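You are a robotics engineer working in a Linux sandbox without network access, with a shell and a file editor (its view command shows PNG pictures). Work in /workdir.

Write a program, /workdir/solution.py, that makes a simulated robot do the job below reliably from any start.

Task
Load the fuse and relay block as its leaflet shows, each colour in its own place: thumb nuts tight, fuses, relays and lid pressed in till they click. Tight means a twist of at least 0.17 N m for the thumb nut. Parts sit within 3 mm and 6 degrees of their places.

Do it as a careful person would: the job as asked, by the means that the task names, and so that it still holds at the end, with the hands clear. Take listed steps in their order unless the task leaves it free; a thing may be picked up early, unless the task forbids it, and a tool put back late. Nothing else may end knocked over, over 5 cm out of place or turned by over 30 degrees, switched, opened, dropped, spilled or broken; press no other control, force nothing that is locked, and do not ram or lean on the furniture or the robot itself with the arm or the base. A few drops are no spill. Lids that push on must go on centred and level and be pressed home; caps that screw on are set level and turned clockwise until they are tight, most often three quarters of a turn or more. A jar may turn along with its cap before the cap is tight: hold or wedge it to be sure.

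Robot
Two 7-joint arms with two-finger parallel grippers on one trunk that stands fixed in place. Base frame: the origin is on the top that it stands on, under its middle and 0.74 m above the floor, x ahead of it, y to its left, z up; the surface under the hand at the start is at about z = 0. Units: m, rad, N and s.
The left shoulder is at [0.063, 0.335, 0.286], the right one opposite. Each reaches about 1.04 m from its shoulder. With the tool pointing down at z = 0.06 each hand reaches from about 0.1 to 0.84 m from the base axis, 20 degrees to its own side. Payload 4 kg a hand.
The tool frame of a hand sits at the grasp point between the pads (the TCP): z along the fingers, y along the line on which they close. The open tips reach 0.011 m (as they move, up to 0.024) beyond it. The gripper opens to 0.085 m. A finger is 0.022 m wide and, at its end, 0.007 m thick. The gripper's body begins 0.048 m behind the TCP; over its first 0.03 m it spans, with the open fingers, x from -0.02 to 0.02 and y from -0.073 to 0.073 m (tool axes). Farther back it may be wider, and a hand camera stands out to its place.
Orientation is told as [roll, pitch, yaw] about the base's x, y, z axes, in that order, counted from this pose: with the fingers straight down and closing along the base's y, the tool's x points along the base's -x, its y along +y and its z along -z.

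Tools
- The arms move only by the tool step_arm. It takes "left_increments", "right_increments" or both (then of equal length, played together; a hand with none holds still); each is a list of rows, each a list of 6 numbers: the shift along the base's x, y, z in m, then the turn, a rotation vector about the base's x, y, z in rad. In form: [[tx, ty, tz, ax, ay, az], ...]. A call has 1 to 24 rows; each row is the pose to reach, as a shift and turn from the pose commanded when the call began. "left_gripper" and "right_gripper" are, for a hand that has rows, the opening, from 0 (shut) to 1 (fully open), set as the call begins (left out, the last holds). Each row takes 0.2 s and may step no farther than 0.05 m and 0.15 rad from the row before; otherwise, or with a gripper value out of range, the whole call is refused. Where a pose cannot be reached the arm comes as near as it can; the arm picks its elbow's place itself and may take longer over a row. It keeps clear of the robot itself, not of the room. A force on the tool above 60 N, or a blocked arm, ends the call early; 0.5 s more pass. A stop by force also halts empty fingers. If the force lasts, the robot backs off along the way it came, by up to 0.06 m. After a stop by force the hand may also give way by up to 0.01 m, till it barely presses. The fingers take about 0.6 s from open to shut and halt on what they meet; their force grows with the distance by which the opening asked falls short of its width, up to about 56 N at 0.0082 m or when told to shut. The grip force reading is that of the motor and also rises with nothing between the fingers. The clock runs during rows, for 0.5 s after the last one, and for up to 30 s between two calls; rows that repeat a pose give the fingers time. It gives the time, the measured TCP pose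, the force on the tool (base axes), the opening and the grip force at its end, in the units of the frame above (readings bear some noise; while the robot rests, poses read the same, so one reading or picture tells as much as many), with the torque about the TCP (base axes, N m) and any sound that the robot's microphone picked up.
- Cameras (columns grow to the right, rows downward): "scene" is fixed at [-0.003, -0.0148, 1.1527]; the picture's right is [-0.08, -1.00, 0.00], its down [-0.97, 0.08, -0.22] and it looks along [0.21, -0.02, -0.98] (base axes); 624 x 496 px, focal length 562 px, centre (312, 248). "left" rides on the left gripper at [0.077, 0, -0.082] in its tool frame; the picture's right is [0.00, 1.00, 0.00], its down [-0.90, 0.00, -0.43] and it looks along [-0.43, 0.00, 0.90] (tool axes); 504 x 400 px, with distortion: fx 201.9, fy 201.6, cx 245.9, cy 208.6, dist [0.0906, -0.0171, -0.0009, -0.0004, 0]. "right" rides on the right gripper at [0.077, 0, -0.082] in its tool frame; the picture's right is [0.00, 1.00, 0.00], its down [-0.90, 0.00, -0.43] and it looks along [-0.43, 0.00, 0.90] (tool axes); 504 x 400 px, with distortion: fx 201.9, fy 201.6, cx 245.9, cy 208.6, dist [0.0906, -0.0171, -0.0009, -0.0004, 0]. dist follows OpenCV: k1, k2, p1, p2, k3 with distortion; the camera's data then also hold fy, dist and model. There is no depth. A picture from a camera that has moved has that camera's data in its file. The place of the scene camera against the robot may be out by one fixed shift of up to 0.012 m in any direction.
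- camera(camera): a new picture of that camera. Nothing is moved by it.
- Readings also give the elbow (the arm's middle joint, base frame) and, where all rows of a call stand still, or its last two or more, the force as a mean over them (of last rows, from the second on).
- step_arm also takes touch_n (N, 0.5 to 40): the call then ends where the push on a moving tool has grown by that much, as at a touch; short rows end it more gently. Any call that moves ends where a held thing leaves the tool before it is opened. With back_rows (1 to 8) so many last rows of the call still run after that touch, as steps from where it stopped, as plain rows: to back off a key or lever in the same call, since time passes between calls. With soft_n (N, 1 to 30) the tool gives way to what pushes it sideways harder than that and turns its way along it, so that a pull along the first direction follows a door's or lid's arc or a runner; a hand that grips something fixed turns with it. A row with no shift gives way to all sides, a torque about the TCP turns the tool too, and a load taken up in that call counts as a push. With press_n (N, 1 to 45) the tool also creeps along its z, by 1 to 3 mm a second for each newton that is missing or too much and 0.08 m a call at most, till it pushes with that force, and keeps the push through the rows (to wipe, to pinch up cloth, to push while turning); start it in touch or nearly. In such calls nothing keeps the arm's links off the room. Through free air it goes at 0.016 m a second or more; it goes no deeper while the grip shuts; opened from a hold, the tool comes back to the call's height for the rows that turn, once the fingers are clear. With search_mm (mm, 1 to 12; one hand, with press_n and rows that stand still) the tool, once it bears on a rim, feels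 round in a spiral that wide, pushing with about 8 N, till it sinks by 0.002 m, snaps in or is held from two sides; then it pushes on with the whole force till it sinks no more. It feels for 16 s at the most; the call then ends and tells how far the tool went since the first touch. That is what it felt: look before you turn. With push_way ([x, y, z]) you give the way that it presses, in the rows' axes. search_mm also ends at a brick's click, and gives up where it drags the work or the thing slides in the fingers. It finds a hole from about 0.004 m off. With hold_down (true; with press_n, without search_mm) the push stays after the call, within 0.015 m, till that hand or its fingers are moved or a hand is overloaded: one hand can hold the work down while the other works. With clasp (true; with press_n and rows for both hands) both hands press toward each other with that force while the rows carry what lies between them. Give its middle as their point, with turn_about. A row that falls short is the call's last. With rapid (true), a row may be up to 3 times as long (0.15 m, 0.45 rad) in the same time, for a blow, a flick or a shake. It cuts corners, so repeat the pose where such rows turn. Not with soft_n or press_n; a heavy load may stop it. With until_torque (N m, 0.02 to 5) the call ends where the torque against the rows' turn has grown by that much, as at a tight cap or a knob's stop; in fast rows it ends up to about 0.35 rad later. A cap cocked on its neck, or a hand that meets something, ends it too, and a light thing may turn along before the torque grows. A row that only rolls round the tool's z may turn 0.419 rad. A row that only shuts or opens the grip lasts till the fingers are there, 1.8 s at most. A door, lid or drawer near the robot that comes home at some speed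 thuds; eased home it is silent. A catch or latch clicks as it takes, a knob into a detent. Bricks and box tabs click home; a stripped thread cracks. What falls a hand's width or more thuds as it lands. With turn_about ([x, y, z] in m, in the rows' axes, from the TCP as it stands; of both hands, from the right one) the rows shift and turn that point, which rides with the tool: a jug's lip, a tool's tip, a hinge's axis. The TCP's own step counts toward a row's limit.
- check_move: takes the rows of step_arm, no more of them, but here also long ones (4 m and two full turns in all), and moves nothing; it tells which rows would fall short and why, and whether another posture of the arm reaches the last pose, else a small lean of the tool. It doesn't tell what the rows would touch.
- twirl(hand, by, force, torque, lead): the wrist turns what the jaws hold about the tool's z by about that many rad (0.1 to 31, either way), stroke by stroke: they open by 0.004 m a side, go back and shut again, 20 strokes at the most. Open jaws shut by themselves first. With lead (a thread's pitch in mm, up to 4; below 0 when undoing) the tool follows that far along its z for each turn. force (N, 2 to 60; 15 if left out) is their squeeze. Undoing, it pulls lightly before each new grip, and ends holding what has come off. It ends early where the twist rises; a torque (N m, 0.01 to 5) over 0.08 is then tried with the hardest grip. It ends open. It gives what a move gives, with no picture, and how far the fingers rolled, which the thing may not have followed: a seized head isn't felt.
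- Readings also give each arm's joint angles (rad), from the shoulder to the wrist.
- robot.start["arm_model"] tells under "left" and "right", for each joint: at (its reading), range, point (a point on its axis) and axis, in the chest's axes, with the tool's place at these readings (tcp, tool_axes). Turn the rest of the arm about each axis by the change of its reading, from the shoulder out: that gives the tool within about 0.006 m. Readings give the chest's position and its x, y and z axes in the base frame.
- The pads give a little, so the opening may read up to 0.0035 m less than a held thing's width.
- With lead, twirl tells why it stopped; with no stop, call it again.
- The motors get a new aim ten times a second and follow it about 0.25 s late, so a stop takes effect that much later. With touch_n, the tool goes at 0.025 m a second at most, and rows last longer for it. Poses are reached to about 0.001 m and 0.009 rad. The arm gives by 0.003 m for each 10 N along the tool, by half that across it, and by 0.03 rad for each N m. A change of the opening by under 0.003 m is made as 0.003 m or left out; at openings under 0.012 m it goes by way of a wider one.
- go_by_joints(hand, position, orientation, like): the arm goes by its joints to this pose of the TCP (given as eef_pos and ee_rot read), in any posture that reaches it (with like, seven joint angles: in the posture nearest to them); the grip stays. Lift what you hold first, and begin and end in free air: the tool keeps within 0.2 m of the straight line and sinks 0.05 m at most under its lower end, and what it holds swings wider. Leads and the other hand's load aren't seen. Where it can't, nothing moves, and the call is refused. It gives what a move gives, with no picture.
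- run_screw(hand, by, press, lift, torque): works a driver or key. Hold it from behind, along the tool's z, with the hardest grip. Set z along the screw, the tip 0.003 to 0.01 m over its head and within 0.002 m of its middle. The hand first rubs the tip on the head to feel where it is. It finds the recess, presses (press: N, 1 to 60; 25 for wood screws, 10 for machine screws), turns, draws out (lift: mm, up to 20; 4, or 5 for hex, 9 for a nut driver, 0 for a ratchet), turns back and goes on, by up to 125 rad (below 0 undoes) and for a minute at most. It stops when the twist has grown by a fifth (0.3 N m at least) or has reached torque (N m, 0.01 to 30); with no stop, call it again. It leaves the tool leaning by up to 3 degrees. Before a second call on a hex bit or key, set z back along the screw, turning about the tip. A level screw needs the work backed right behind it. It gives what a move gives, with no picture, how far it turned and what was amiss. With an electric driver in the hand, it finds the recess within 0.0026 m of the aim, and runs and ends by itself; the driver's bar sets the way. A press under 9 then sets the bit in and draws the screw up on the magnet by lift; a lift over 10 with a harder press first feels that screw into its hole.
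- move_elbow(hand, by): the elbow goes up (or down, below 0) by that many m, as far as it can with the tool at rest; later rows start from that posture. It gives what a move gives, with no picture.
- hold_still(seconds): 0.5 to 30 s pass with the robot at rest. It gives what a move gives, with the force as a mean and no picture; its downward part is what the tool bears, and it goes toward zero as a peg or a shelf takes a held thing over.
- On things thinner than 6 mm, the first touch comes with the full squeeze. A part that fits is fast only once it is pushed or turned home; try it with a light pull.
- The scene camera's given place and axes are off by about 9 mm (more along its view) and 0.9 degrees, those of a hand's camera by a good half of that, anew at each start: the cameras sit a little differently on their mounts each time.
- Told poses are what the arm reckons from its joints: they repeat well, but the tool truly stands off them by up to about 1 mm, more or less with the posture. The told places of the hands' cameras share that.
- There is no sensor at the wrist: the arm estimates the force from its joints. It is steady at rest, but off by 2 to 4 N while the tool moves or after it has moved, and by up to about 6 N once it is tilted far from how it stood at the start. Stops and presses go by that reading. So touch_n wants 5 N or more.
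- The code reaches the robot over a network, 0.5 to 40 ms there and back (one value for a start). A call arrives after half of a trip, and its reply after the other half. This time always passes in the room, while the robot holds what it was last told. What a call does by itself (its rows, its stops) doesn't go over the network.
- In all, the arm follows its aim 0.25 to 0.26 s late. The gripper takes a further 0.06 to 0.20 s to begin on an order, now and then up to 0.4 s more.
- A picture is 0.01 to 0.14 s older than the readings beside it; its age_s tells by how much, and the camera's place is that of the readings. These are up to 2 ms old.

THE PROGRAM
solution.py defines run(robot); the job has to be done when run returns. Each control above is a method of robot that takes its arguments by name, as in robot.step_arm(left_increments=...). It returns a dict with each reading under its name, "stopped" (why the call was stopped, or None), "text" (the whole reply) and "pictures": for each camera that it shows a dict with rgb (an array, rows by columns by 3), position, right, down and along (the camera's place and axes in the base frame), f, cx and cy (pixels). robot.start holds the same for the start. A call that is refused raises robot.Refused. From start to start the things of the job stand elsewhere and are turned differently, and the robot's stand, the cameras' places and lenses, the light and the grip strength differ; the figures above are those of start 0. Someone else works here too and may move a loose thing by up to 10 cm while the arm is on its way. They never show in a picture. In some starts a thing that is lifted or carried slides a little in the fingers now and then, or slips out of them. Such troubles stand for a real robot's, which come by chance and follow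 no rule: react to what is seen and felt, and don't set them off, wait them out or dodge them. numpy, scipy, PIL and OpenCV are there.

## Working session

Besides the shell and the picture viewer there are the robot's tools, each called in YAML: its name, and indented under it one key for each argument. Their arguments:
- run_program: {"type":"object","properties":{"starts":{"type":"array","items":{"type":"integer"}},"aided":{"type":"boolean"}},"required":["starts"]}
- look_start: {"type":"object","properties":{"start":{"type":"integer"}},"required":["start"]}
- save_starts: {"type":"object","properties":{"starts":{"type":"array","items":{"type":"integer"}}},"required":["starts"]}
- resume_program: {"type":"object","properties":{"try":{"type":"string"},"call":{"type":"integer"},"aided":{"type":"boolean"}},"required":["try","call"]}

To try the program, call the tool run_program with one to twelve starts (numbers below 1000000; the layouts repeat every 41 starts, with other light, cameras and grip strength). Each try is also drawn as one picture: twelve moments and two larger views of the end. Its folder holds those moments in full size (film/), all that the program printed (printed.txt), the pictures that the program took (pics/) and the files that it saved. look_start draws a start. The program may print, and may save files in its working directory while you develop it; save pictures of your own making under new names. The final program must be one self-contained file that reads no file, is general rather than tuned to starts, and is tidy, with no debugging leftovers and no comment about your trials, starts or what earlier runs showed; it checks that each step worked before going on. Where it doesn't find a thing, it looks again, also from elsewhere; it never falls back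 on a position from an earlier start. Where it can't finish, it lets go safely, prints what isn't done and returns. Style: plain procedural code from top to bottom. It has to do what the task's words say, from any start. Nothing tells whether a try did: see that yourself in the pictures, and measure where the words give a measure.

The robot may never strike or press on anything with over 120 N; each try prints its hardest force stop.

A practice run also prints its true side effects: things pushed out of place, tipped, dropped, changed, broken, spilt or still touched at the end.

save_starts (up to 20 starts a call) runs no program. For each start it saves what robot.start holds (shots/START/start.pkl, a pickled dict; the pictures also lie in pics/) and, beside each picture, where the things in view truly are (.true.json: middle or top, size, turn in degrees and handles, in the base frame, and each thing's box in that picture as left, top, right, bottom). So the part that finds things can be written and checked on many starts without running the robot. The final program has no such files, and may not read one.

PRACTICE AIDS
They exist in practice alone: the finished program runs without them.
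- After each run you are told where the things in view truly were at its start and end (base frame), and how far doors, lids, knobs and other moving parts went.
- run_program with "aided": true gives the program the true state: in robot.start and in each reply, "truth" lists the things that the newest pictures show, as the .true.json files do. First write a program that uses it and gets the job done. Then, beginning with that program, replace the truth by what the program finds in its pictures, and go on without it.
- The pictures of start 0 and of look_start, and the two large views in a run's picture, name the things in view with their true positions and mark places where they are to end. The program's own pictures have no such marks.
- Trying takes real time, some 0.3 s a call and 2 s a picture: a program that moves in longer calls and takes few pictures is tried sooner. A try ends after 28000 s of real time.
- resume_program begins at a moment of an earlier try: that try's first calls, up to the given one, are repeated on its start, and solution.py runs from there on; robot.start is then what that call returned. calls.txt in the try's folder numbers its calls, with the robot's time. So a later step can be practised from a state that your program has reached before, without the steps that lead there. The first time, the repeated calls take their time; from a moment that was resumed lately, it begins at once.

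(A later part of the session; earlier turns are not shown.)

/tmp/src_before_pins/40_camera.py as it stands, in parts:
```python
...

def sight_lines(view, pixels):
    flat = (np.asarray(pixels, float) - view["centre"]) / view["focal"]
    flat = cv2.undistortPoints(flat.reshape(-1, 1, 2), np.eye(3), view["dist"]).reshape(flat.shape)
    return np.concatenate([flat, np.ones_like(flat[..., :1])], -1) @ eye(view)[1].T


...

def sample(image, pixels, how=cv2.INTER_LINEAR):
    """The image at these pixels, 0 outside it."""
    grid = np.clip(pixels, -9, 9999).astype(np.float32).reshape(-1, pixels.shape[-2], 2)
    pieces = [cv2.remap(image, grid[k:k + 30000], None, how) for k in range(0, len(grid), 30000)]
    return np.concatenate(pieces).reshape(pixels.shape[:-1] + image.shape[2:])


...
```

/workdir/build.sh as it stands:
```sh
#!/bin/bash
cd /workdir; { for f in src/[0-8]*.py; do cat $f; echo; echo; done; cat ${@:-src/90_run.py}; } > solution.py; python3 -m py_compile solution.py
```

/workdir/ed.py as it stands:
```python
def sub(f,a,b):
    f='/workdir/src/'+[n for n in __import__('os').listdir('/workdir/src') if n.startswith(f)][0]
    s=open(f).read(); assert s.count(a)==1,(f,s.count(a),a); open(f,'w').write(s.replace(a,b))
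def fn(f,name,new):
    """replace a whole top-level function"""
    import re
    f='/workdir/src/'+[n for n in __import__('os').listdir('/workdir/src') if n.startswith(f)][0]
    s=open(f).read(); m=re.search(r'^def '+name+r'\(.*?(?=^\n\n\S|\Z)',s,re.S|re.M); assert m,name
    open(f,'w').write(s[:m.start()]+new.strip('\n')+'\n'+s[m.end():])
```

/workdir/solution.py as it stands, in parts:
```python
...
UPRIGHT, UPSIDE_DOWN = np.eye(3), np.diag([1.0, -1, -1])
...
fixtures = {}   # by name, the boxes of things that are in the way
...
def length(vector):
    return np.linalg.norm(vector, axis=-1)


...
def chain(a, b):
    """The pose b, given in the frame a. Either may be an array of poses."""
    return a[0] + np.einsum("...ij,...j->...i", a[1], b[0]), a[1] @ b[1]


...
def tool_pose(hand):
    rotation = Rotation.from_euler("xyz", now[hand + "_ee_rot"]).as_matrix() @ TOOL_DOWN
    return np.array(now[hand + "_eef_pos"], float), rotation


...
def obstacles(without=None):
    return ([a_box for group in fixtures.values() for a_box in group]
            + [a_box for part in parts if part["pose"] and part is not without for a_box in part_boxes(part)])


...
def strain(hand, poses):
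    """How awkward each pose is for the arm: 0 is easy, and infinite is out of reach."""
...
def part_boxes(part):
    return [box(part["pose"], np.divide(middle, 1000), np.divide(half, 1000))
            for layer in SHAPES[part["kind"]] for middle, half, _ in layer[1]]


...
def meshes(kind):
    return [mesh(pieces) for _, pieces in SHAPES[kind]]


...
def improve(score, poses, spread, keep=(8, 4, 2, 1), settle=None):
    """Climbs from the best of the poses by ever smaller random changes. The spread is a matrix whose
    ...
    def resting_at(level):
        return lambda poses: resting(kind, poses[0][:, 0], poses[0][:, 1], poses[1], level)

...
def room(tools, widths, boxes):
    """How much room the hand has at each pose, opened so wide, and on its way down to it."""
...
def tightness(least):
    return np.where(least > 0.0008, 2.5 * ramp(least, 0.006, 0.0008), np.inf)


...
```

```bash
cd /workdir && cat src/65_grips.py
```

```text
# ---------------------------------------------------------------- choosing grips

@functools.cache
def grips(kind):
    """Ways to hold a kind of thing, as a table of arrays: the tool's pose in the thing's frame, the width
    held, a value for how well the pads bear, a number shared by grips of the same orientation, and whether
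    the grip is end to end, or centred at the kind's own depth."""
    groups = []
    for frame, middle, half in GRIP_FACES[kind]:
        half = np.array(half) / 1000
        face = plane((np.zeros(3), ON_ITS_EDGE), half[0] - 0.0003, half[2] - 0.0003, 0.0008).reshape(-1, 3)
        across, depth = combinations(np.arange(-8, 9) * 0.002, np.arange(-6, 16) * 0.001)
        for angle, flip in itertools.product(np.radians(np.arange(0, 360, 15)), (0, np.pi)):
            rotation = turn(angle * Y) @ TOOL_DOWN @ about_z(flip)
            x, _, z = (face @ rotation).T
            area = ((np.abs(x - across[:, None]) < 0.011) & (z < depth[:, None])).mean(1) * 4 * half[0] * half[2]
            tcp = np.stack([across, 0 * across, depth - tip_reach(2 * half[1])], 1)
            position, rotation = tcp @ (frame @ rotation).T + np.array(middle) / 1000, frame @ rotation
            tips = position[:, 2] + tip_reach(2 * half[1]) * rotation[2, 2] - 0.011 * abs(rotation[2, 0])
            groups.append(among({
                "position": position, "rotation": np.repeat([rotation], len(area), 0),
                "width": np.full(len(area), 2 * half[1]), "sort": np.full(len(area), len(groups)),
                "endwise": np.full(len(area), frame is ON_ITS_EDGE and kind in PLUGS),
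                "centred": (across == 0) & (np.abs(tips - GRIP_DEPTH.get(kind, 1)) < 0.0005),
                "value": 3 * np.sqrt(ramp(area, 3e-5, 2e-4)) - 40 * np.abs(across) - 2 * (frame is ON_ITS_EDGE),
            }, (area > 4e-5) & ((tips > GRIP_DEPTH["lid"] - 0.0005) | (kind != "lid"))))
    return {name: np.concatenate([group[name] for group in groups]) for name in groups[0]}


def among(table, index):
    return {name: values[index] for name, values in table.items()}


def valued(table, change):
    """The grips with their values changed, without those that have become impossible."""
    return among(dict(table, value=table["value"] + change), np.isfinite(table["value"] + change))


def best_of_each_sort(table, count):
    order = np.argsort(-table["value"])
    order = order[np.sort(np.unique(table["sort"][order], return_index=True)[1])]
    return [among(table, k) for k in order[:count]]


def tools_for(pose, grip):
    return chain(pose, (grip["position"], grip["rotation"]))


def off_the_top(pose, table):
    """The grips that come from above and keep the fingertips off the top, with the thing at this pose."""
    position, rotation = tools_for(pose, table)
    x, y, z = rotation[:, 2].T
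    tips = position[:, 2] + tip_reach(table["width"]) * z - 0.011 * np.abs(x) - (table["width"] / 2 + 0.012) * np.abs(y)
    palm = position[:, 2] - 0.094 * z - np.maximum(0.046 * x, -0.09 * x) - 0.017
    usable = (tips > 0.0012) & (palm > 0) & (z < -0.2) & (np.abs(y) < np.where(table["endwise"], 0.12, 0.55))
    return among(table, usable)


def room(tools, widths, boxes):
    """How much room the hand has at each pose, opened so wide, and on its way down to it."""
    least = np.zeros(len(tools[0]))
    for width in np.unique(widths):
        each, balls = np.flatnonzero(np.broadcast_to(widths, least.shape) == width), hand_balls(width)
        for some in np.array_split(each, len(each) // 400 + 1) if len(each) else []:
            poses = pick_out(tools, some)
            least[some] = np.minimum(clearance(None, poses, balls, boxes, -0.006),
                                     clearance(None, shifted(poses, HOVER * Z), balls[balls[:, 3] > 0.02], boxes))
    return least


def tightness(least):
    return np.where(least > 0.0008, 2.5 * ramp(least, 0.006, 0.0008), np.inf)


def fitting_grips(part, pose, seat):
    """Per hand, the grips that can take a thing from the top at this pose and set it into the block."""
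    kind = part["kind"]
    table = off_the_top(pose, grips(kind))
    lean = np.arccos(np.clip(-table["rotation"][:, 2, 2], -1, 1))
    if kind in PLUGS:
        table = valued(table, np.where(lean < 0.8, -ramp(lean, 0.55, 0.8), -np.inf))
    else:
        table = valued(table, np.where(table["centred"] & (lean < (0.3 if kind == "lid" else 0.01)), -5 * lean, -np.inf))
    table = among(table, np.tile(np.arange(len(table["value"])), 2))
    table["turn"] = np.repeat([0, np.pi], len(table["value"]) // 2)
    table["sort"] = 2 * table["sort"] + (table["turn"] > 0)
    tools = tools_for(chain(seat, (np.zeros(3), about_z(table["turn"]))), table)
    cost = 0.3 * tightness(room(tools, table["width"] + 0.007, obstacles(part)))
    return {hand: valued(table, -cost - strain(hand, tools)) for hand in HANDS} if len(cost) else {}


def with_gaps(part, pose, table, gaps):
    """The grips that fit between the thing's neighbours, each with the best gap for the open fingers."""
    tools, boxes = tools_for(pose, table), obstacles(part)
    costs = np.full((len(gaps), len(table["value"])), np.inf)
    for k, gap in enumerate(gaps):
        left = costs.min(0) > 250 * (0.008 - gap)
        costs[k, left] = tightness(room(pick_out(tools, left), table["width"][left] + 2 * gap, boxes)) + 250 * (0.008 - gap)
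    return valued(dict(table, gap=np.array(gaps)[costs.argmin(0)]), -costs.min(0))


def within_reach(hand, pose, table):
    return valued(table, -strain(hand, tools_for(pose, table))) if len(table["value"]) else table


def direct_plans(part, seat):
    """Plans that take a thing from where it lies straight into the block, the best first."""
    plans = []
    for hand, table in fitting_grips(part, part["pose"], seat).items():
        table = with_gaps(part, part["pose"], within_reach(hand, part["pose"], table), (0.008, 0.005))
        plans += [dict(grip, hand=hand) for grip in best_of_each_sort(table, 4)]
    return sorted(plans, key=lambda plan: -plan["value"])


def set_down_turns(part):
    """The turns with which a thing may be set down, in groups, the best first. In the first group it comes
    to lie in its usual way; each later group is a halfway stop toward the one before."""
    kind, rotation = part["kind"], part["pose"][1]
    up = rotation[2]
    if kind in PLUGS:
        return [[ON_ITS_FACE, ON_ITS_FACE @ about_z(np.pi)][::1 if up[0] > 0 else -1], [rotation]]
    axes = [np.cross(unit(up * [1, 1, 0]), Z)] if kind == "thumb nut" and abs(up[2]) < 0.9 else [Y, -Y]
    tipped = [turn(angle * axis) for angle in np.radians(RIGHTS_ITSELF.get(kind, [])) for axis in axes if np.cos(angle) > up[2]]
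    on_edge = [[turn(np.pi / 2 * axes[0])]] if kind == "thumb nut" and up[2] < -0.5 else []
    return [[UPRIGHT] + tipped] + on_edge + [[rotation]]


def turning_grips(kind, pose, side):
    """The grips that can take a thing at this pose and set it down so turned."""
    laid = resting(kind, 0, 0, side)
    table = off_the_top(pose, off_the_top(laid, grips(kind)))
    return valued(table, -0.75 * (2 + tools_for(pose, table)[1][:, 2, 2] + tools_for(laid, table)[1][:, 2, 2]))


def bare_spots(part):
    """Places on the top with room for this thing, however it is turned."""
    size = spread_for(part["kind"])[0]
    points = plane(shifted(block["left"], 0.05 * X + 0.005 * Z), 0.28, 0.52, 0.04).reshape(-1, 3)
    space = np.min([box_distance(points, a_box) for a_box in obstacles(part) + sight_blockers(part)], 0)
    return points[(space > min(size + 0.018, 0.15)) & on_top(points, min(size + 0.05, 0.13))]


def free_spots(part, side, tables):
    """Places and yaws at which a thing lying on this side could be taken with either hand's grips, with their values."""
    boxes, points = obstacles(part), bare_spots(part)
    spot, yaws = combinations(np.arange(len(points)), np.arange(12) * np.pi / 6)
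    poses = resting(part["kind"], points[spot, 0], points[spot, 1], about_z(yaws) @ side)
    values = np.full(len(spot), -np.inf)
    for hand, table in tables.items():
        for grip in best_of_each_sort(table, 2):
            tools = tools_for(poses, grip)
            value = grip["value"] - 2 * strain(hand, tools)
            left = value > np.maximum(values, value.max() - 3)
            value[left] -= 2 * tightness(room(pick_out(tools, left), grip["width"] + 0.024, boxes))
            values[left] = np.maximum(values[left], value[left])
    return points[spot], yaws, values


def laying_plans(part, side, points, yaws, values):
    """Plans that set a thing down, so turned, at one of these places and yaws."""
    kind, pose, plans = part["kind"], part["pose"], []
    poses = resting(kind, points[:, 0], points[:, 1], about_z(yaws) @ side)
    table = with_gaps(part, pose, turning_grips(kind, pose, side), (0.008, 0.005, 0.003))
    for hand in HANDS:
        for grip in best_of_each_sort(within_reach(hand, pose, table), 4):
            tools = tools_for(poses, grip)
            total = grip["value"] + values - strain(hand, tools)
            best = np.argsort(-total)[:40]
            total = total[best] - tightness(room(pick_out(tools, best), grip["width"] + 0.012, obstacles(part)))
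            if grip["value"] > POOR_GRIP and np.isfinite(total.max()):
                plans.append(dict(grip, hand=hand, value=total.max(), spot=pick_out(poses, best[total.argmax()])))
    return plans


def staging_plan(part, seat):
    """The best plan to lay a thing out on the bare top, ready to go into the block or else to be turned further."""
    kind, onward = part["kind"], None
    for sides in set_down_turns(part):
        lying = resting(kind, 0, 0, sides[0] if onward else SIDES[kind][0])
        if onward:
            tables = dict.fromkeys(HANDS, max((turning_grips(kind, lying, side) for side in onward),
                                              key=lambda table: table["value"].max(initial=-np.inf)))
        else:
            tables = fitting_grips(part, lying, seat)
        points, yaws, values = free_spots(part, lying[1], tables)
        values = values - length(points - part["pose"][0]) - 2 * length(points - seat[0]) + RANDOM.uniform(0, 0.3, len(values))
        spots = np.argsort(-values)[:min(np.isfinite(values).sum(), 400)]
        for side in sides if len(spots) else []:
            plans = laying_plans(part, side, points[spots], yaws[spots], values[spots])
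            if plans:
                return max(plans, key=lambda plan: plan["value"])
        onward = sides
    return None


def slides(part):
    """The ways in which a thing can slide along what it lies on: headings, distances, and costs by how well
    it could be taken at the end."""
    kind, pose, boxes = part["kind"], part["pose"], obstacles(part)
    heading, far = combinations(np.radians(np.arange(0, 360, 15)), [0.02, 0.035, 0.06, 0.1, 0.14])
    strokes = far[:, None] * (about_z(heading) @ X)
    path = place(pose, part_outline(kind)) + np.multiply.outer(np.linspace(0, 1, 12), strokes)[:, :, None]
    space = np.min([box_distance(path, a_box).min(-1) for a_box in boxes + sight_blockers(part)], 0)
    free = (space.min(0) > min(space[0, 0], 0) - 0.0015) & on_top(pose[0] + strokes, 0.06)
    ease, table = 25 * far - 6, turning_grips(kind, pose, pose[1])
    for grip in best_of_each_sort(among(table, ~table["endwise"]), 16):
        tools = tools_for((pose[0] + strokes, np.repeat([pose[1]], len(far), 0)), grip)
        ease = np.maximum(ease, grip["value"] - tightness(room(tools, grip["width"] + 0.016, boxes))
                          - np.min([strain(hand, tools) for hand in HANDS], 0))
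    cost = 2 * ramp(space[-1], 0.03, 0) + 8 * np.maximum(far, 0.06 - far) - ease + RANDOM.uniform(0, 0.5, len(far))
    return heading[free], far[free], cost[free]


def nudge_plan(part):
    """The best way to push or rake a thing toward open space with the shut fingertips: hand, tool pose and stroke."""
    middle, outline, boxes = part["pose"][0], place(part["pose"], part_outline(part["kind"])), obstacles(part)
    headings, distances, costs = slides(part)
    if not len(costs):
        return None
    slide, yaw, lean, rake, height, aside = combinations(
        np.arange(len(costs)), np.arange(4) * np.pi / 2, np.arange(-2, 3) * 0.3, np.arange(-3, 4) * 0.3,
        support_at(middle) + np.array([0.0025, 0.012]), [0, -0.011, 0.011])
    way, slant = about_z(headings[slide]) @ X, np.outer(lean, X) + np.outer(rake, Y)
    rotation = about_z(headings[slide]) @ turn(slant) @ about_z(yaw) @ TOOL_DOWN
    drop = np.abs(rotation[:, 2, :2]) @ [0.011, 0.0075]
    over = outline[:, 2:] - height
    behind = np.where(over > 0.003, (middle - outline) @ way.T + over * np.tan(np.maximum(rake, 0)), 0).max(0)
    tips = middle * [1, 1, 0] - (behind[:, None] + 0.014) * way + aside[:, None] * np.cross(Z, way) + np.outer(height + drop, Z)
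    tools, strokes = (tips - tip_reach(0) * rotation[:, :, 2], rotation), (distances[slide, None] + 0.004) * way
    strains = np.array([np.maximum(strain(hand, tools), strain(hand, shifted(tools, strokes))) for hand in HANDS])
    cost = costs[slide] + length(slant) + 40 * (height + drop) + 200 * np.abs(aside) + strains.min(0)
    cost[behind < 0.003] = np.inf
    best, least = None, np.inf
    for some in np.array_split(np.argsort(cost), len(cost) // 200):
        if cost[some[0]] < least:
            total = cost[some] + tightness(np.min([room(shifted(pick_out(tools, some), share * strokes[some]), 0.0, boxes)
                                                   for share in np.linspace(0, 1, 5)], 0))
            if total.min() < least:
                best, least = some[total.argmin()], total.min()
    return None if best is None else (HANDS[strains[:, best].argmin()], pick_out(tools, best), strokes[best])
```

```bash
cd /workdir && for r in 264 280 281 282 283; do echo "=== $r"; grep -v "^  File\|^    " runs/046_start$r/trace.txt | grep -B22 -m1 "Traceback" | cut -c1-190; done
```

```text
=== 264
[1353 c563]     held: seen [0, 0, 0] 0mrad true-bel [0.0, -0.4, 2.0] tilt 0 yaw -90.0
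[1358 c565]     in [0.5, 0.2, 1.3]
[1365 c570]       step p [273.0, 110.9, 86.7] F [-1.2, -0.7, 1.4] w 0.0 | stopped in row 12 (right hand): TOUCH
[1368 c571]     push from 4.5 to -0.0 F [-0.8, -2.8, 14.7] drift [-0.2, 0.0] 0.005
[1370 c574] == green fuse [-51.0, 73.0]
[1370 c574]   take right stage [546.2, -350.4, 4.5] up[1.0, 0.0, 0.0] v2.0 w29 gap8 tilt0
[1377 c577]     refit [-1.1, 0.4, 0.0] 0.6deg fill 0.51 true-bel [2.0, 0.0, 0.5] tilt 90 yaw 155.0
[1394 c588]     refit [0.0, -1.2, 0.0] 0.1deg fill 0.85 true-bel [1.0, -0.4, 0.5] tilt 90 yaw 90.0
[1394 c588]     set down True [573.0, -350.4, 4.5] [0.0, -1.2, 0.0]
[1394 c588]   take right direct [573.0, -351.6, 4.5] up[1.0, 0.0, 0.0] v0.2 w29 gap8 tilt60
[1394 c589]     short right [0.573, -0.378, 0.023] [-0.55, 0.6, 0.18, 0.89, 0.55, 2.12] right hand would fall short: row 16, 17, 18, 19, 20, 21, 22, 23, 24 (row 16: joint 6, 7 at its end (1 
[1394 c590]     short right [0.573, -0.378, 0.023] [-0.55, 0.6, 0.18, 0.89, 0.55, 2.12] right hand would fall short: row 16, 17, 18, 19, 20, 21, 22, 23, 24 (row 16: joint 6, 7 at its end (1 
[1394 c591]     short right [0.573, -0.378, 0.023] [-0.55, 0.6, 0.18, 0.89, 0.55, 2.12] right hand would fall short: row 16, 17, 18, 19, 20, 21, 22, 23, 24 (row 16: joint 6, 7 at its end (1 
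[1410 c593]     unwind right [-0.62, 1.07, -1.12, 1.56, -2.11, -1.18, 0.85] [-0.08, 0.23, -0.03, 1.45, 0.0, 1.46, 0.0]
[1414 c596]     refit [0.2, -0.4, 0.0] 0.8deg fill 0.89 true-bel [0.8, -0.1, 0.5] tilt 90 yaw 90.0
[1428 c603]     held: seen [0, 0, 0] 0mrad true-bel [0.8, -0.3, -0.4] tilt 1 yaw 90.0
[1434 c606]     in [0.2, 0.3, -0.1]
[1443 c613]       step p [273.4, 82.9, 86.5] F [0.1, -1.3, -0.1] w 0.0 | stopped in row 12 (right hand): TOUCH
[1446 c614]     push from 4.3 to -0.1 F [-1.4, -1.8, 13.7] drift [0.4, 0.8] 0.014
[1448 c617]    MOVED fuse yellow [0.493, -0.167, 0.004] [-0.042, 0.027, 0.0]
[1448 c617] == yellow fuse [-51.0, 45.0]
[1461 c627]   !lost yellow fuse [450.8, -139.3, 4.5] False
[1461 c627] Traceback (most recent call last):
=== 280
[213 c126]    teal relay [437.2, 15.4, 11.0] up[1.0, 0.0, 0.0] None
[213 c126]    black relay [543.7, -104.9, 11.0] up[1.0, 0.0, 0.0] None
[213 c126]    purple relay [562.1, -179.7, 11.0] up[1.0, 0.0, 0.0] None
[213 c126]    teal relay [148.4, -16.2, 11.0] up[1.0, 0.0, 0.0] None
[213 c126] == orange main fuse [52.4, 51.5]
[213 c126]   take left stage [118.6, 545.2, 7.0] up[0.0, 0.0, 1.0] v5.0 w19 gap8 tilt15
[226 c131]     refit [0.3, -0.2, 0.0] 2.7deg fill 0.81 true-bel [0.1, -1.9, 0.0] tilt 0 yaw 98.0
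[247 c143]     refit [0.3, 0.9, 0.0] 1.5deg fill 0.82 true-bel [-1.1, 1.9, 0.0] tilt 0 yaw -90.0
[247 c143]     set down True [377.8, 360.2, 7.0] [0.3, 0.9, 0.0]
[247 c143]   take left direct [378.1, 361.1, 7.0] up[0.0, 0.0, 1.0] v2.6 w19 gap8 tilt0
[248 c146]     refit [0.3, 1.2, 0.0] 0.1deg fill 0.83 true-bel [-1.4, 0.7, 0.0] tilt 0 yaw -90.0
[257 c153]     held: seen [0, 0, 0] 0mrad true-bel [-0.6, 0.0, -0.1] tilt 1 yaw -91.0
[262 c155]     in [-0.5, -0.2, 0.1]
[264 c157]    MOVED thumb nut red [0.152, 0.329, 0.012] [-0.075, -0.062, 0.0]
[264 c157]    MOVED thumb nut red [0.228, 0.336, 0.012] [-0.033, -0.019, 0.0]
[264 c157] == red thumb nut [52.4, 77.0]
[264 c157]   take right direct [195.3, 316.9, 12.5] up[0.0, 0.0, 1.0] v1.6 w25 gap8 tilt0
[277 c163]     refit [11.8, 7.7, 0.0] 0.0deg fill -0.83 true-bel [21.9, 9.4, 0.5] tilt 0 yaw -67.0
[277 c163]   !lost red thumb nut [195.3, 316.9, 12.5] False
[277 c163]   !take failed
[293 c174]   looked for red thumb nut [152.5, 326.7, 12.5] up[0.0, 0.0, 1.0] None true-bel [0.5, -0.7, 0.5] tilt 0 yaw 156.0
[312 c184]   !lost red thumb nut [77.2, 266.4, 12.5] False
[312 c184] Traceback (most recent call last):
=== 281
[403 c156]       twirl 6.475 [377.0, 136.6, 95.7] the twist at the wrist rose to the torque asked for [-0.17, -0.06, 0.09]
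[444 c158]       twirl 0.0 [377.2, 136.3, 96.7] the twist at the wrist rose to the torque asked for [0.02, -0.13, 0.12]
[455 c158]     tight True p [377.2, 136.3, 96.7] F [-0.9, 0.1, -1.6] w 35.6 | fingers rolled: 0.0 strokes: 2 stopped: the twist at the wrist rose to the torque asked for
[457 c160] == red thumb nut [52.4, 26.0]
[457 c160]   take left stage [252.8, 404.8, 12.5] up[0.0, 0.0, 1.0] v4.3 w25 gap8 tilt15
[468 c165]     refit [-0.5, 0.3, 0.0] 0.0deg fill 0.70 true-bel [-0.2, -0.1, 0.5] tilt 0 yaw -89.0
[484 c176]     refit [0.7, -0.0, 0.0] 0.0deg fill 0.68 true-bel [0.2, 0.3, 0.5] tilt 0 yaw 172.0
[484 c176]     set down True [375.1, 219.7, 12.5] [0.7, -0.0, 0.0]
[484 c176]   take left direct [375.8, 219.7, 12.5] up[0.0, 0.0, 1.0] v2.3 w25 gap8 tilt0
[485 c179]     refit [-0.3, 0.7, 0.0] 0.0deg fill 0.66 true-bel [0.5, -0.4, 0.5] tilt 0 yaw 172.0
[496 c186]     held: seen [0, 0, 0] 0mrad true-bel [-0.1, -0.4, 0.4] tilt 1 yaw 112.0
[502 c189]     in [0.0, 0.3, 0.6]
[502 c191]       twirl 12.008 [376.8, 85.4, 94.6] None [-0.15, -0.11, 0.08]
[559 c193]       twirl 12.008 [377.0, 85.5, 95.1] None [-0.05, -0.09, 0.14]
[619 c195]       twirl 12.008 [377.0, 85.5, 95.2] None [-0.07, -0.13, 0.13]
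[679 c197]       twirl 1.588 [376.9, 85.8, 96.6] the twist at the wrist rose to the torque asked for [0.09, -0.08, 0.15]
[695 c199]       twirl 0.017 [376.9, 85.8, 96.3] the twist at the wrist rose to the torque asked for [-0.01, -0.06, 0.13]
[706 c199]     tight True p [376.9, 85.8, 96.3] F [-0.4, 0.3, 0.3] w 35.6 | fingers rolled: 0.017 strokes: 2 stopped: the twist at the wrist rose to the torque asked for
[708 c201]    MOVED fuse green [0.096, -0.248, 0.004] [0.03, -0.042, 0.0]
[708 c201]    MOVED fuse green [0.429, -0.42, 0.004] [-0.013, -0.006, 0.0]
[708 c201] == green fuse [-5.0, 101.0]
[717 c210]   !lost green fuse [126.7, -290.5, 4.5] False
[717 c210] Traceback (most recent call last):
=== 282
[1818 c824]     in [0.6, 0.3, -0.1]
[1825 c830]       step p [324.3, -29.0, 94.6] F [-1.6, -1.2, 1.9] w 0.0 | stopped in row 10 (left hand): TOUCH
[1832 c833]     push from 6.4 to 0.5 F [-2.7, -0.1, 31.6] drift [-0.1, -0.9] 0.003
[1836 c837]    MOVED relay teal [0.101, -0.081, 0.011] [0.007, 0.007, 0.0]
[1836 c837] == teal relay [-49.0, -39.7]
[1836 c837]   take right stage [107.8, -74.2, 11.0] up[1.0, 0.0, 0.0] v5.2 w28 gap8 tilt15
[1853 c843]     refit [-5.9, -6.9, 0.0] 24.2deg fill 0.85 true-bel [-0.9, -0.8, 0.0] tilt 90 yaw -61.0
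[1853 c843]   !lost teal relay [107.8, -74.2, 11.0] False
[1853 c843]   !take failed
[1861 c852]   looked for teal relay [100.2, -81.2, 11.0] up[1.0, 0.0, 0.0] None true-bel [0.8, -0.8, -0.0] tilt 90 yaw -61.0
[1861 c852]   take left stage [100.2, -81.2, 11.0] up[1.0, 0.0, 0.0] v4.9 w28 gap8 tilt30
[1877 c858]     refit [1.6, 0.8, 0.0] 0.7deg fill 0.92 true-bel [-0.9, -1.6, -0.0] tilt 90 yaw -61.0
[1900 c870]     refit [-0.1, 1.6, 0.0] 3.2deg fill 0.95 true-bel [0.5, -0.3, -0.0] tilt 90 yaw -180.0
[1900 c870]     set down True [294.6, 260.7, 11.0] [-0.1, 1.6, 0.0]
[1900 c870]   take left direct [294.5, 262.3, 11.0] up[1.0, 0.0, 0.0] v3.0 w28 gap8 tilt60
[1908 c874]     refit [-0.7, -0.9, 0.0] 2.9deg fill 0.82 true-bel [1.3, 0.6, -0.0] tilt 90 yaw -180.0
[1922 c881]     held: seen [0, 0, 0] 0mrad true-bel [-0.4, 0.3, 0.4] tilt 1 yaw -89.0
[1929 c884]     in [0.6, -0.5, -0.0]
[1936 c891]       step p [275.0, 20.7, 94.7] F [-1.2, -0.5, 1.6] w 0.0 | stopped in row 11 (left hand): TOUCH
[1946 c895]     push from 6.5 to 0.5 F [-0.8, -0.3, 37.0] drift [0.0, 0.1] 0.014
[1950 c899] == black relay [-49.0, -89.7]
[1967 c910]   !lost black relay [216.7, -167.0, 11.0] False
[1967 c910] Traceback (most recent call last):
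=== 283
[751 c338]     set down True [405.3, 209.5, 12.2] None
[783 c359]   closer [404.0, 208.7, 12.2] up[0.0, 1.0, 0.0] true-bel [-0.0, 1.3, -0.2] tilt 90 yaw -48.0
[783 c359]   looked for red thumb nut [404.0, 208.7, 12.2] up[0.0, 1.0, 0.0] None true-bel [-0.0, 1.3, -0.2] tilt 90 yaw -48.0
[783 c359]   take left stage [404.0, 208.7, 12.2] up[0.0, 1.0, 0.0] v3.7 w25 gap8 tilt30
[792 c363]     refit [-1.6, -0.7, 0.0] 1.2deg fill 0.69 true-bel [1.5, 1.9, -0.2] tilt 90 yaw -48.0
[809 c374]     refit [-1.0, 2.0, 0.0] 0.0deg fill 0.71 true-bel [-0.3, 0.5, 0.5] tilt 0 yaw 79.0
[809 c374]     set down True [405.3, 249.5, 12.5] [-1.0, 2.0, 0.0]
[809 c374]   take left direct [404.3, 251.5, 12.5] up[0.0, 0.0, 1.0] v2.3 w25 gap8 tilt0
[814 c377]     refit [-0.1, 0.8, 0.0] 0.0deg fill 0.67 true-bel [-0.3, -0.3, 0.5] tilt 0 yaw 79.0
[828 c385]     held: seen [0, 0, 0] 0mrad true-bel [-1.6, 1.0, -0.4] tilt 0 yaw -101.0
[834 c388]     in [0.8, -0.9, 1.6]
[834 c390]       twirl 12.008 [327.7, 34.7, 97.9] None [0.14, 0.23, -0.15]
[893 c392]       twirl 12.008 [327.7, 35.0, 95.8] None [-0.05, -0.08, 0.01]
[952 c394]       twirl 12.008 [326.8, 34.4, 95.3] None [0.1, 0.03, 0.1]
[1002 c396]       twirl 1.658 [327.3, 35.0, 97.9] the twist at the wrist rose to the torque asked for [0.18, 0.04, -0.02]
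[1026 c398]       twirl 0.0 [327.8, 35.5, 96.5] the twist at the wrist rose to the torque asked for [0.11, 0.15, -0.02]
[1038 c398]     tight True p [327.8, 35.5, 96.5] F [1.0, 1.0, -1.7] w 35.7 | fingers rolled: 0.0 strokes: 2 stopped: the twist at the wrist rose to the torque asked for
[1040 c400]    MOVED fuse green [0.077, -0.05, 0.005] [0.011, -0.004, 0.0]
[1040 c400]    MOVED fuse green [0.094, -0.185, 0.004] [-0.023, 0.095, 0.0]
[1040 c400] == green fuse [-5.0, 101.0]
[1053 c410]   closer [75.8, -50.7, 4.5] up[1.0, 0.0, 0.0] true-bel [0.2, -0.3, 0.5] tilt 90 yaw 106.0
[1065 c419]   !lost green fuse [70.5, -89.4, 4.5] False
[1065 c419] Traceback (most recent call last):
```

```bash
cd /workdir && ./build.sh && python3 - <<'E'
import ast,re
src=open('solution.py').read(); t=ast.parse(src)
names=[]
for n in t.body:
    if isinstance(n,ast.FunctionDef): names.append(n.name)
    elif isinstance(n,ast.Assign):
        for tg in n.targets:
            names+=[x.id for x in ast.walk(tg) if isinstance(x,ast.Name)]
    elif isinstance(n,(ast.Import,ast.ImportFrom)): names+=[(a.asname or a.name) for a in n.names]
uses={}
for x in ast.walk(t):
    if isinstance(x,ast.Name) and isinstance(x.ctx,ast.Load): uses[x.id]=uses.get(x.id,0)+1
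print('unused',[n for n in names if n not in uses])
# unused params/locals
for f in ast.walk(t):
    if isinstance(f,ast.FunctionDef):
        loads={x.id for x in ast.walk(f) if isinstance(x,ast.Name) and isinstance(x.ctx,ast.Load)}
        st={x.id for x in ast.walk(f) if isinstance(x,ast.Name) and isinstance(x.ctx,ast.Store)}|{a.arg for a in f.args.args}
        u=[s for s in st-loads if s!='_']
        if u: print(f.name,u)
print(len(src.splitlines()),max(len(l) for l in src.splitlines()))
print([ (i+1,len(l)) for i,l in enumerate(src.splitlines()) if len(l)>130])
print(re.findall(r'.*(?:truth|open\(|pickle|print\().*',src))
E
python3 -m pyflakes solution.py 2>/dev/null; ls runs/045_start243; tail -5 runs/045_start243/printed.txt
```

```text
unused ['at_height', 'run']
2011 136
[(1078, 132), (1713, 136)]
['        print("The leaflet could not be read." if views else "The block was not found.")', '            print(f"Gave up on {stage.__name__}: {trouble!r}")', '    print("Not done: " + ", ".join(undone) if undone else "The block is loaded and its lid is on.")']
calls.txt
film
film.png
log.pkl
pics
printed.txt
solution.py
trace.txt
views000.pkl
views001.pkl
The block is loaded and its lid is on.
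```

```bash
cd /workdir && python3 - <<'E'
import re
p='src/40_camera.py'; s=open(p).read()
a=s.index('def sight_lines'); b=s.index('def sample')
s=s[:a]+s[b:]; open(p,'w').write(s)
E
./build.sh; awk 'length>128{print FILENAME": "FNR": "$0}' src/[0-9]*.py
```

```text
src/55_fit.py: 151:     boxes = fixtures["block"][1::2] + [part_boxes(part)[0] for part in parts if part["kind"] in ("rack", "lid") and part["pose"]]
src/55_fit.py: 157:     return [other for other in parts if other is not part and other["pose"] and 0.012 < length(other["pose"][0] - position) < reach]
src/55_fit.py: 194:         return improve(score, chain(bodies, (-meshes(kind)[0][0].mean(0), UPRIGHT)), spread[[0, 1, 5]], settle=resting_at(level))
src/70_handling.py: 193:     cost = strain(hand, tools) + 3 * length(poses[0] - tool_pose(hand)[0]) + tightness(room(tools, entry["width"] + 0.012, obstacles()))
```

```bash
cd /workdir && python3 - <<'E'
from ed import sub
sub('55','''    boxes = fixtures["block"][1::2] + [part_boxes(part)[0] for part in parts if part["kind"] in ("rack", "lid") and part["pose"]]
''','''    boxes = fixtures["block"][1::2] + [part_boxes(part)[0] for part in parts
                                       if part["kind"] in ("rack", "lid") and part["pose"]]
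''')
sub('55','''    return [other for other in parts if other is not part and other["pose"] and 0.012 < length(other["pose"][0] - position) < reach]
''','''    return [other for other in parts
            if other is not part and other["pose"] and 0.012 < length(other["pose"][0] - position) < reach]
''')
sub('55','''        return improve(score, chain(bodies, (-meshes(kind)[0][0].mean(0), UPRIGHT)), spread[[0, 1, 5]], settle=resting_at(level))
''','''        starts = chain(bodies, (-meshes(kind)[0][0].mean(0), UPRIGHT))
        return improve(score, starts, spread[[0, 1, 5]], settle=resting_at(level))
''')
sub('70','''    cost = strain(hand, tools) + 3 * length(poses[0] - tool_pose(hand)[0]) + tightness(room(tools, entry["width"] + 0.012, obstacles()))
''','''    cost = (strain(hand, tools) + 3 * length(poses[0] - tool_pose(hand)[0])
            + tightness(room(tools, entry["width"] + 0.012, obstacles())))
''')
E
./build.sh; awk 'length>128{print FILENAME": "FNR": "$0}' src/[0-9]*.py; python3 -c "import solution; print('ok')"; cp solution.py final_a.py
```

```text
ok
```

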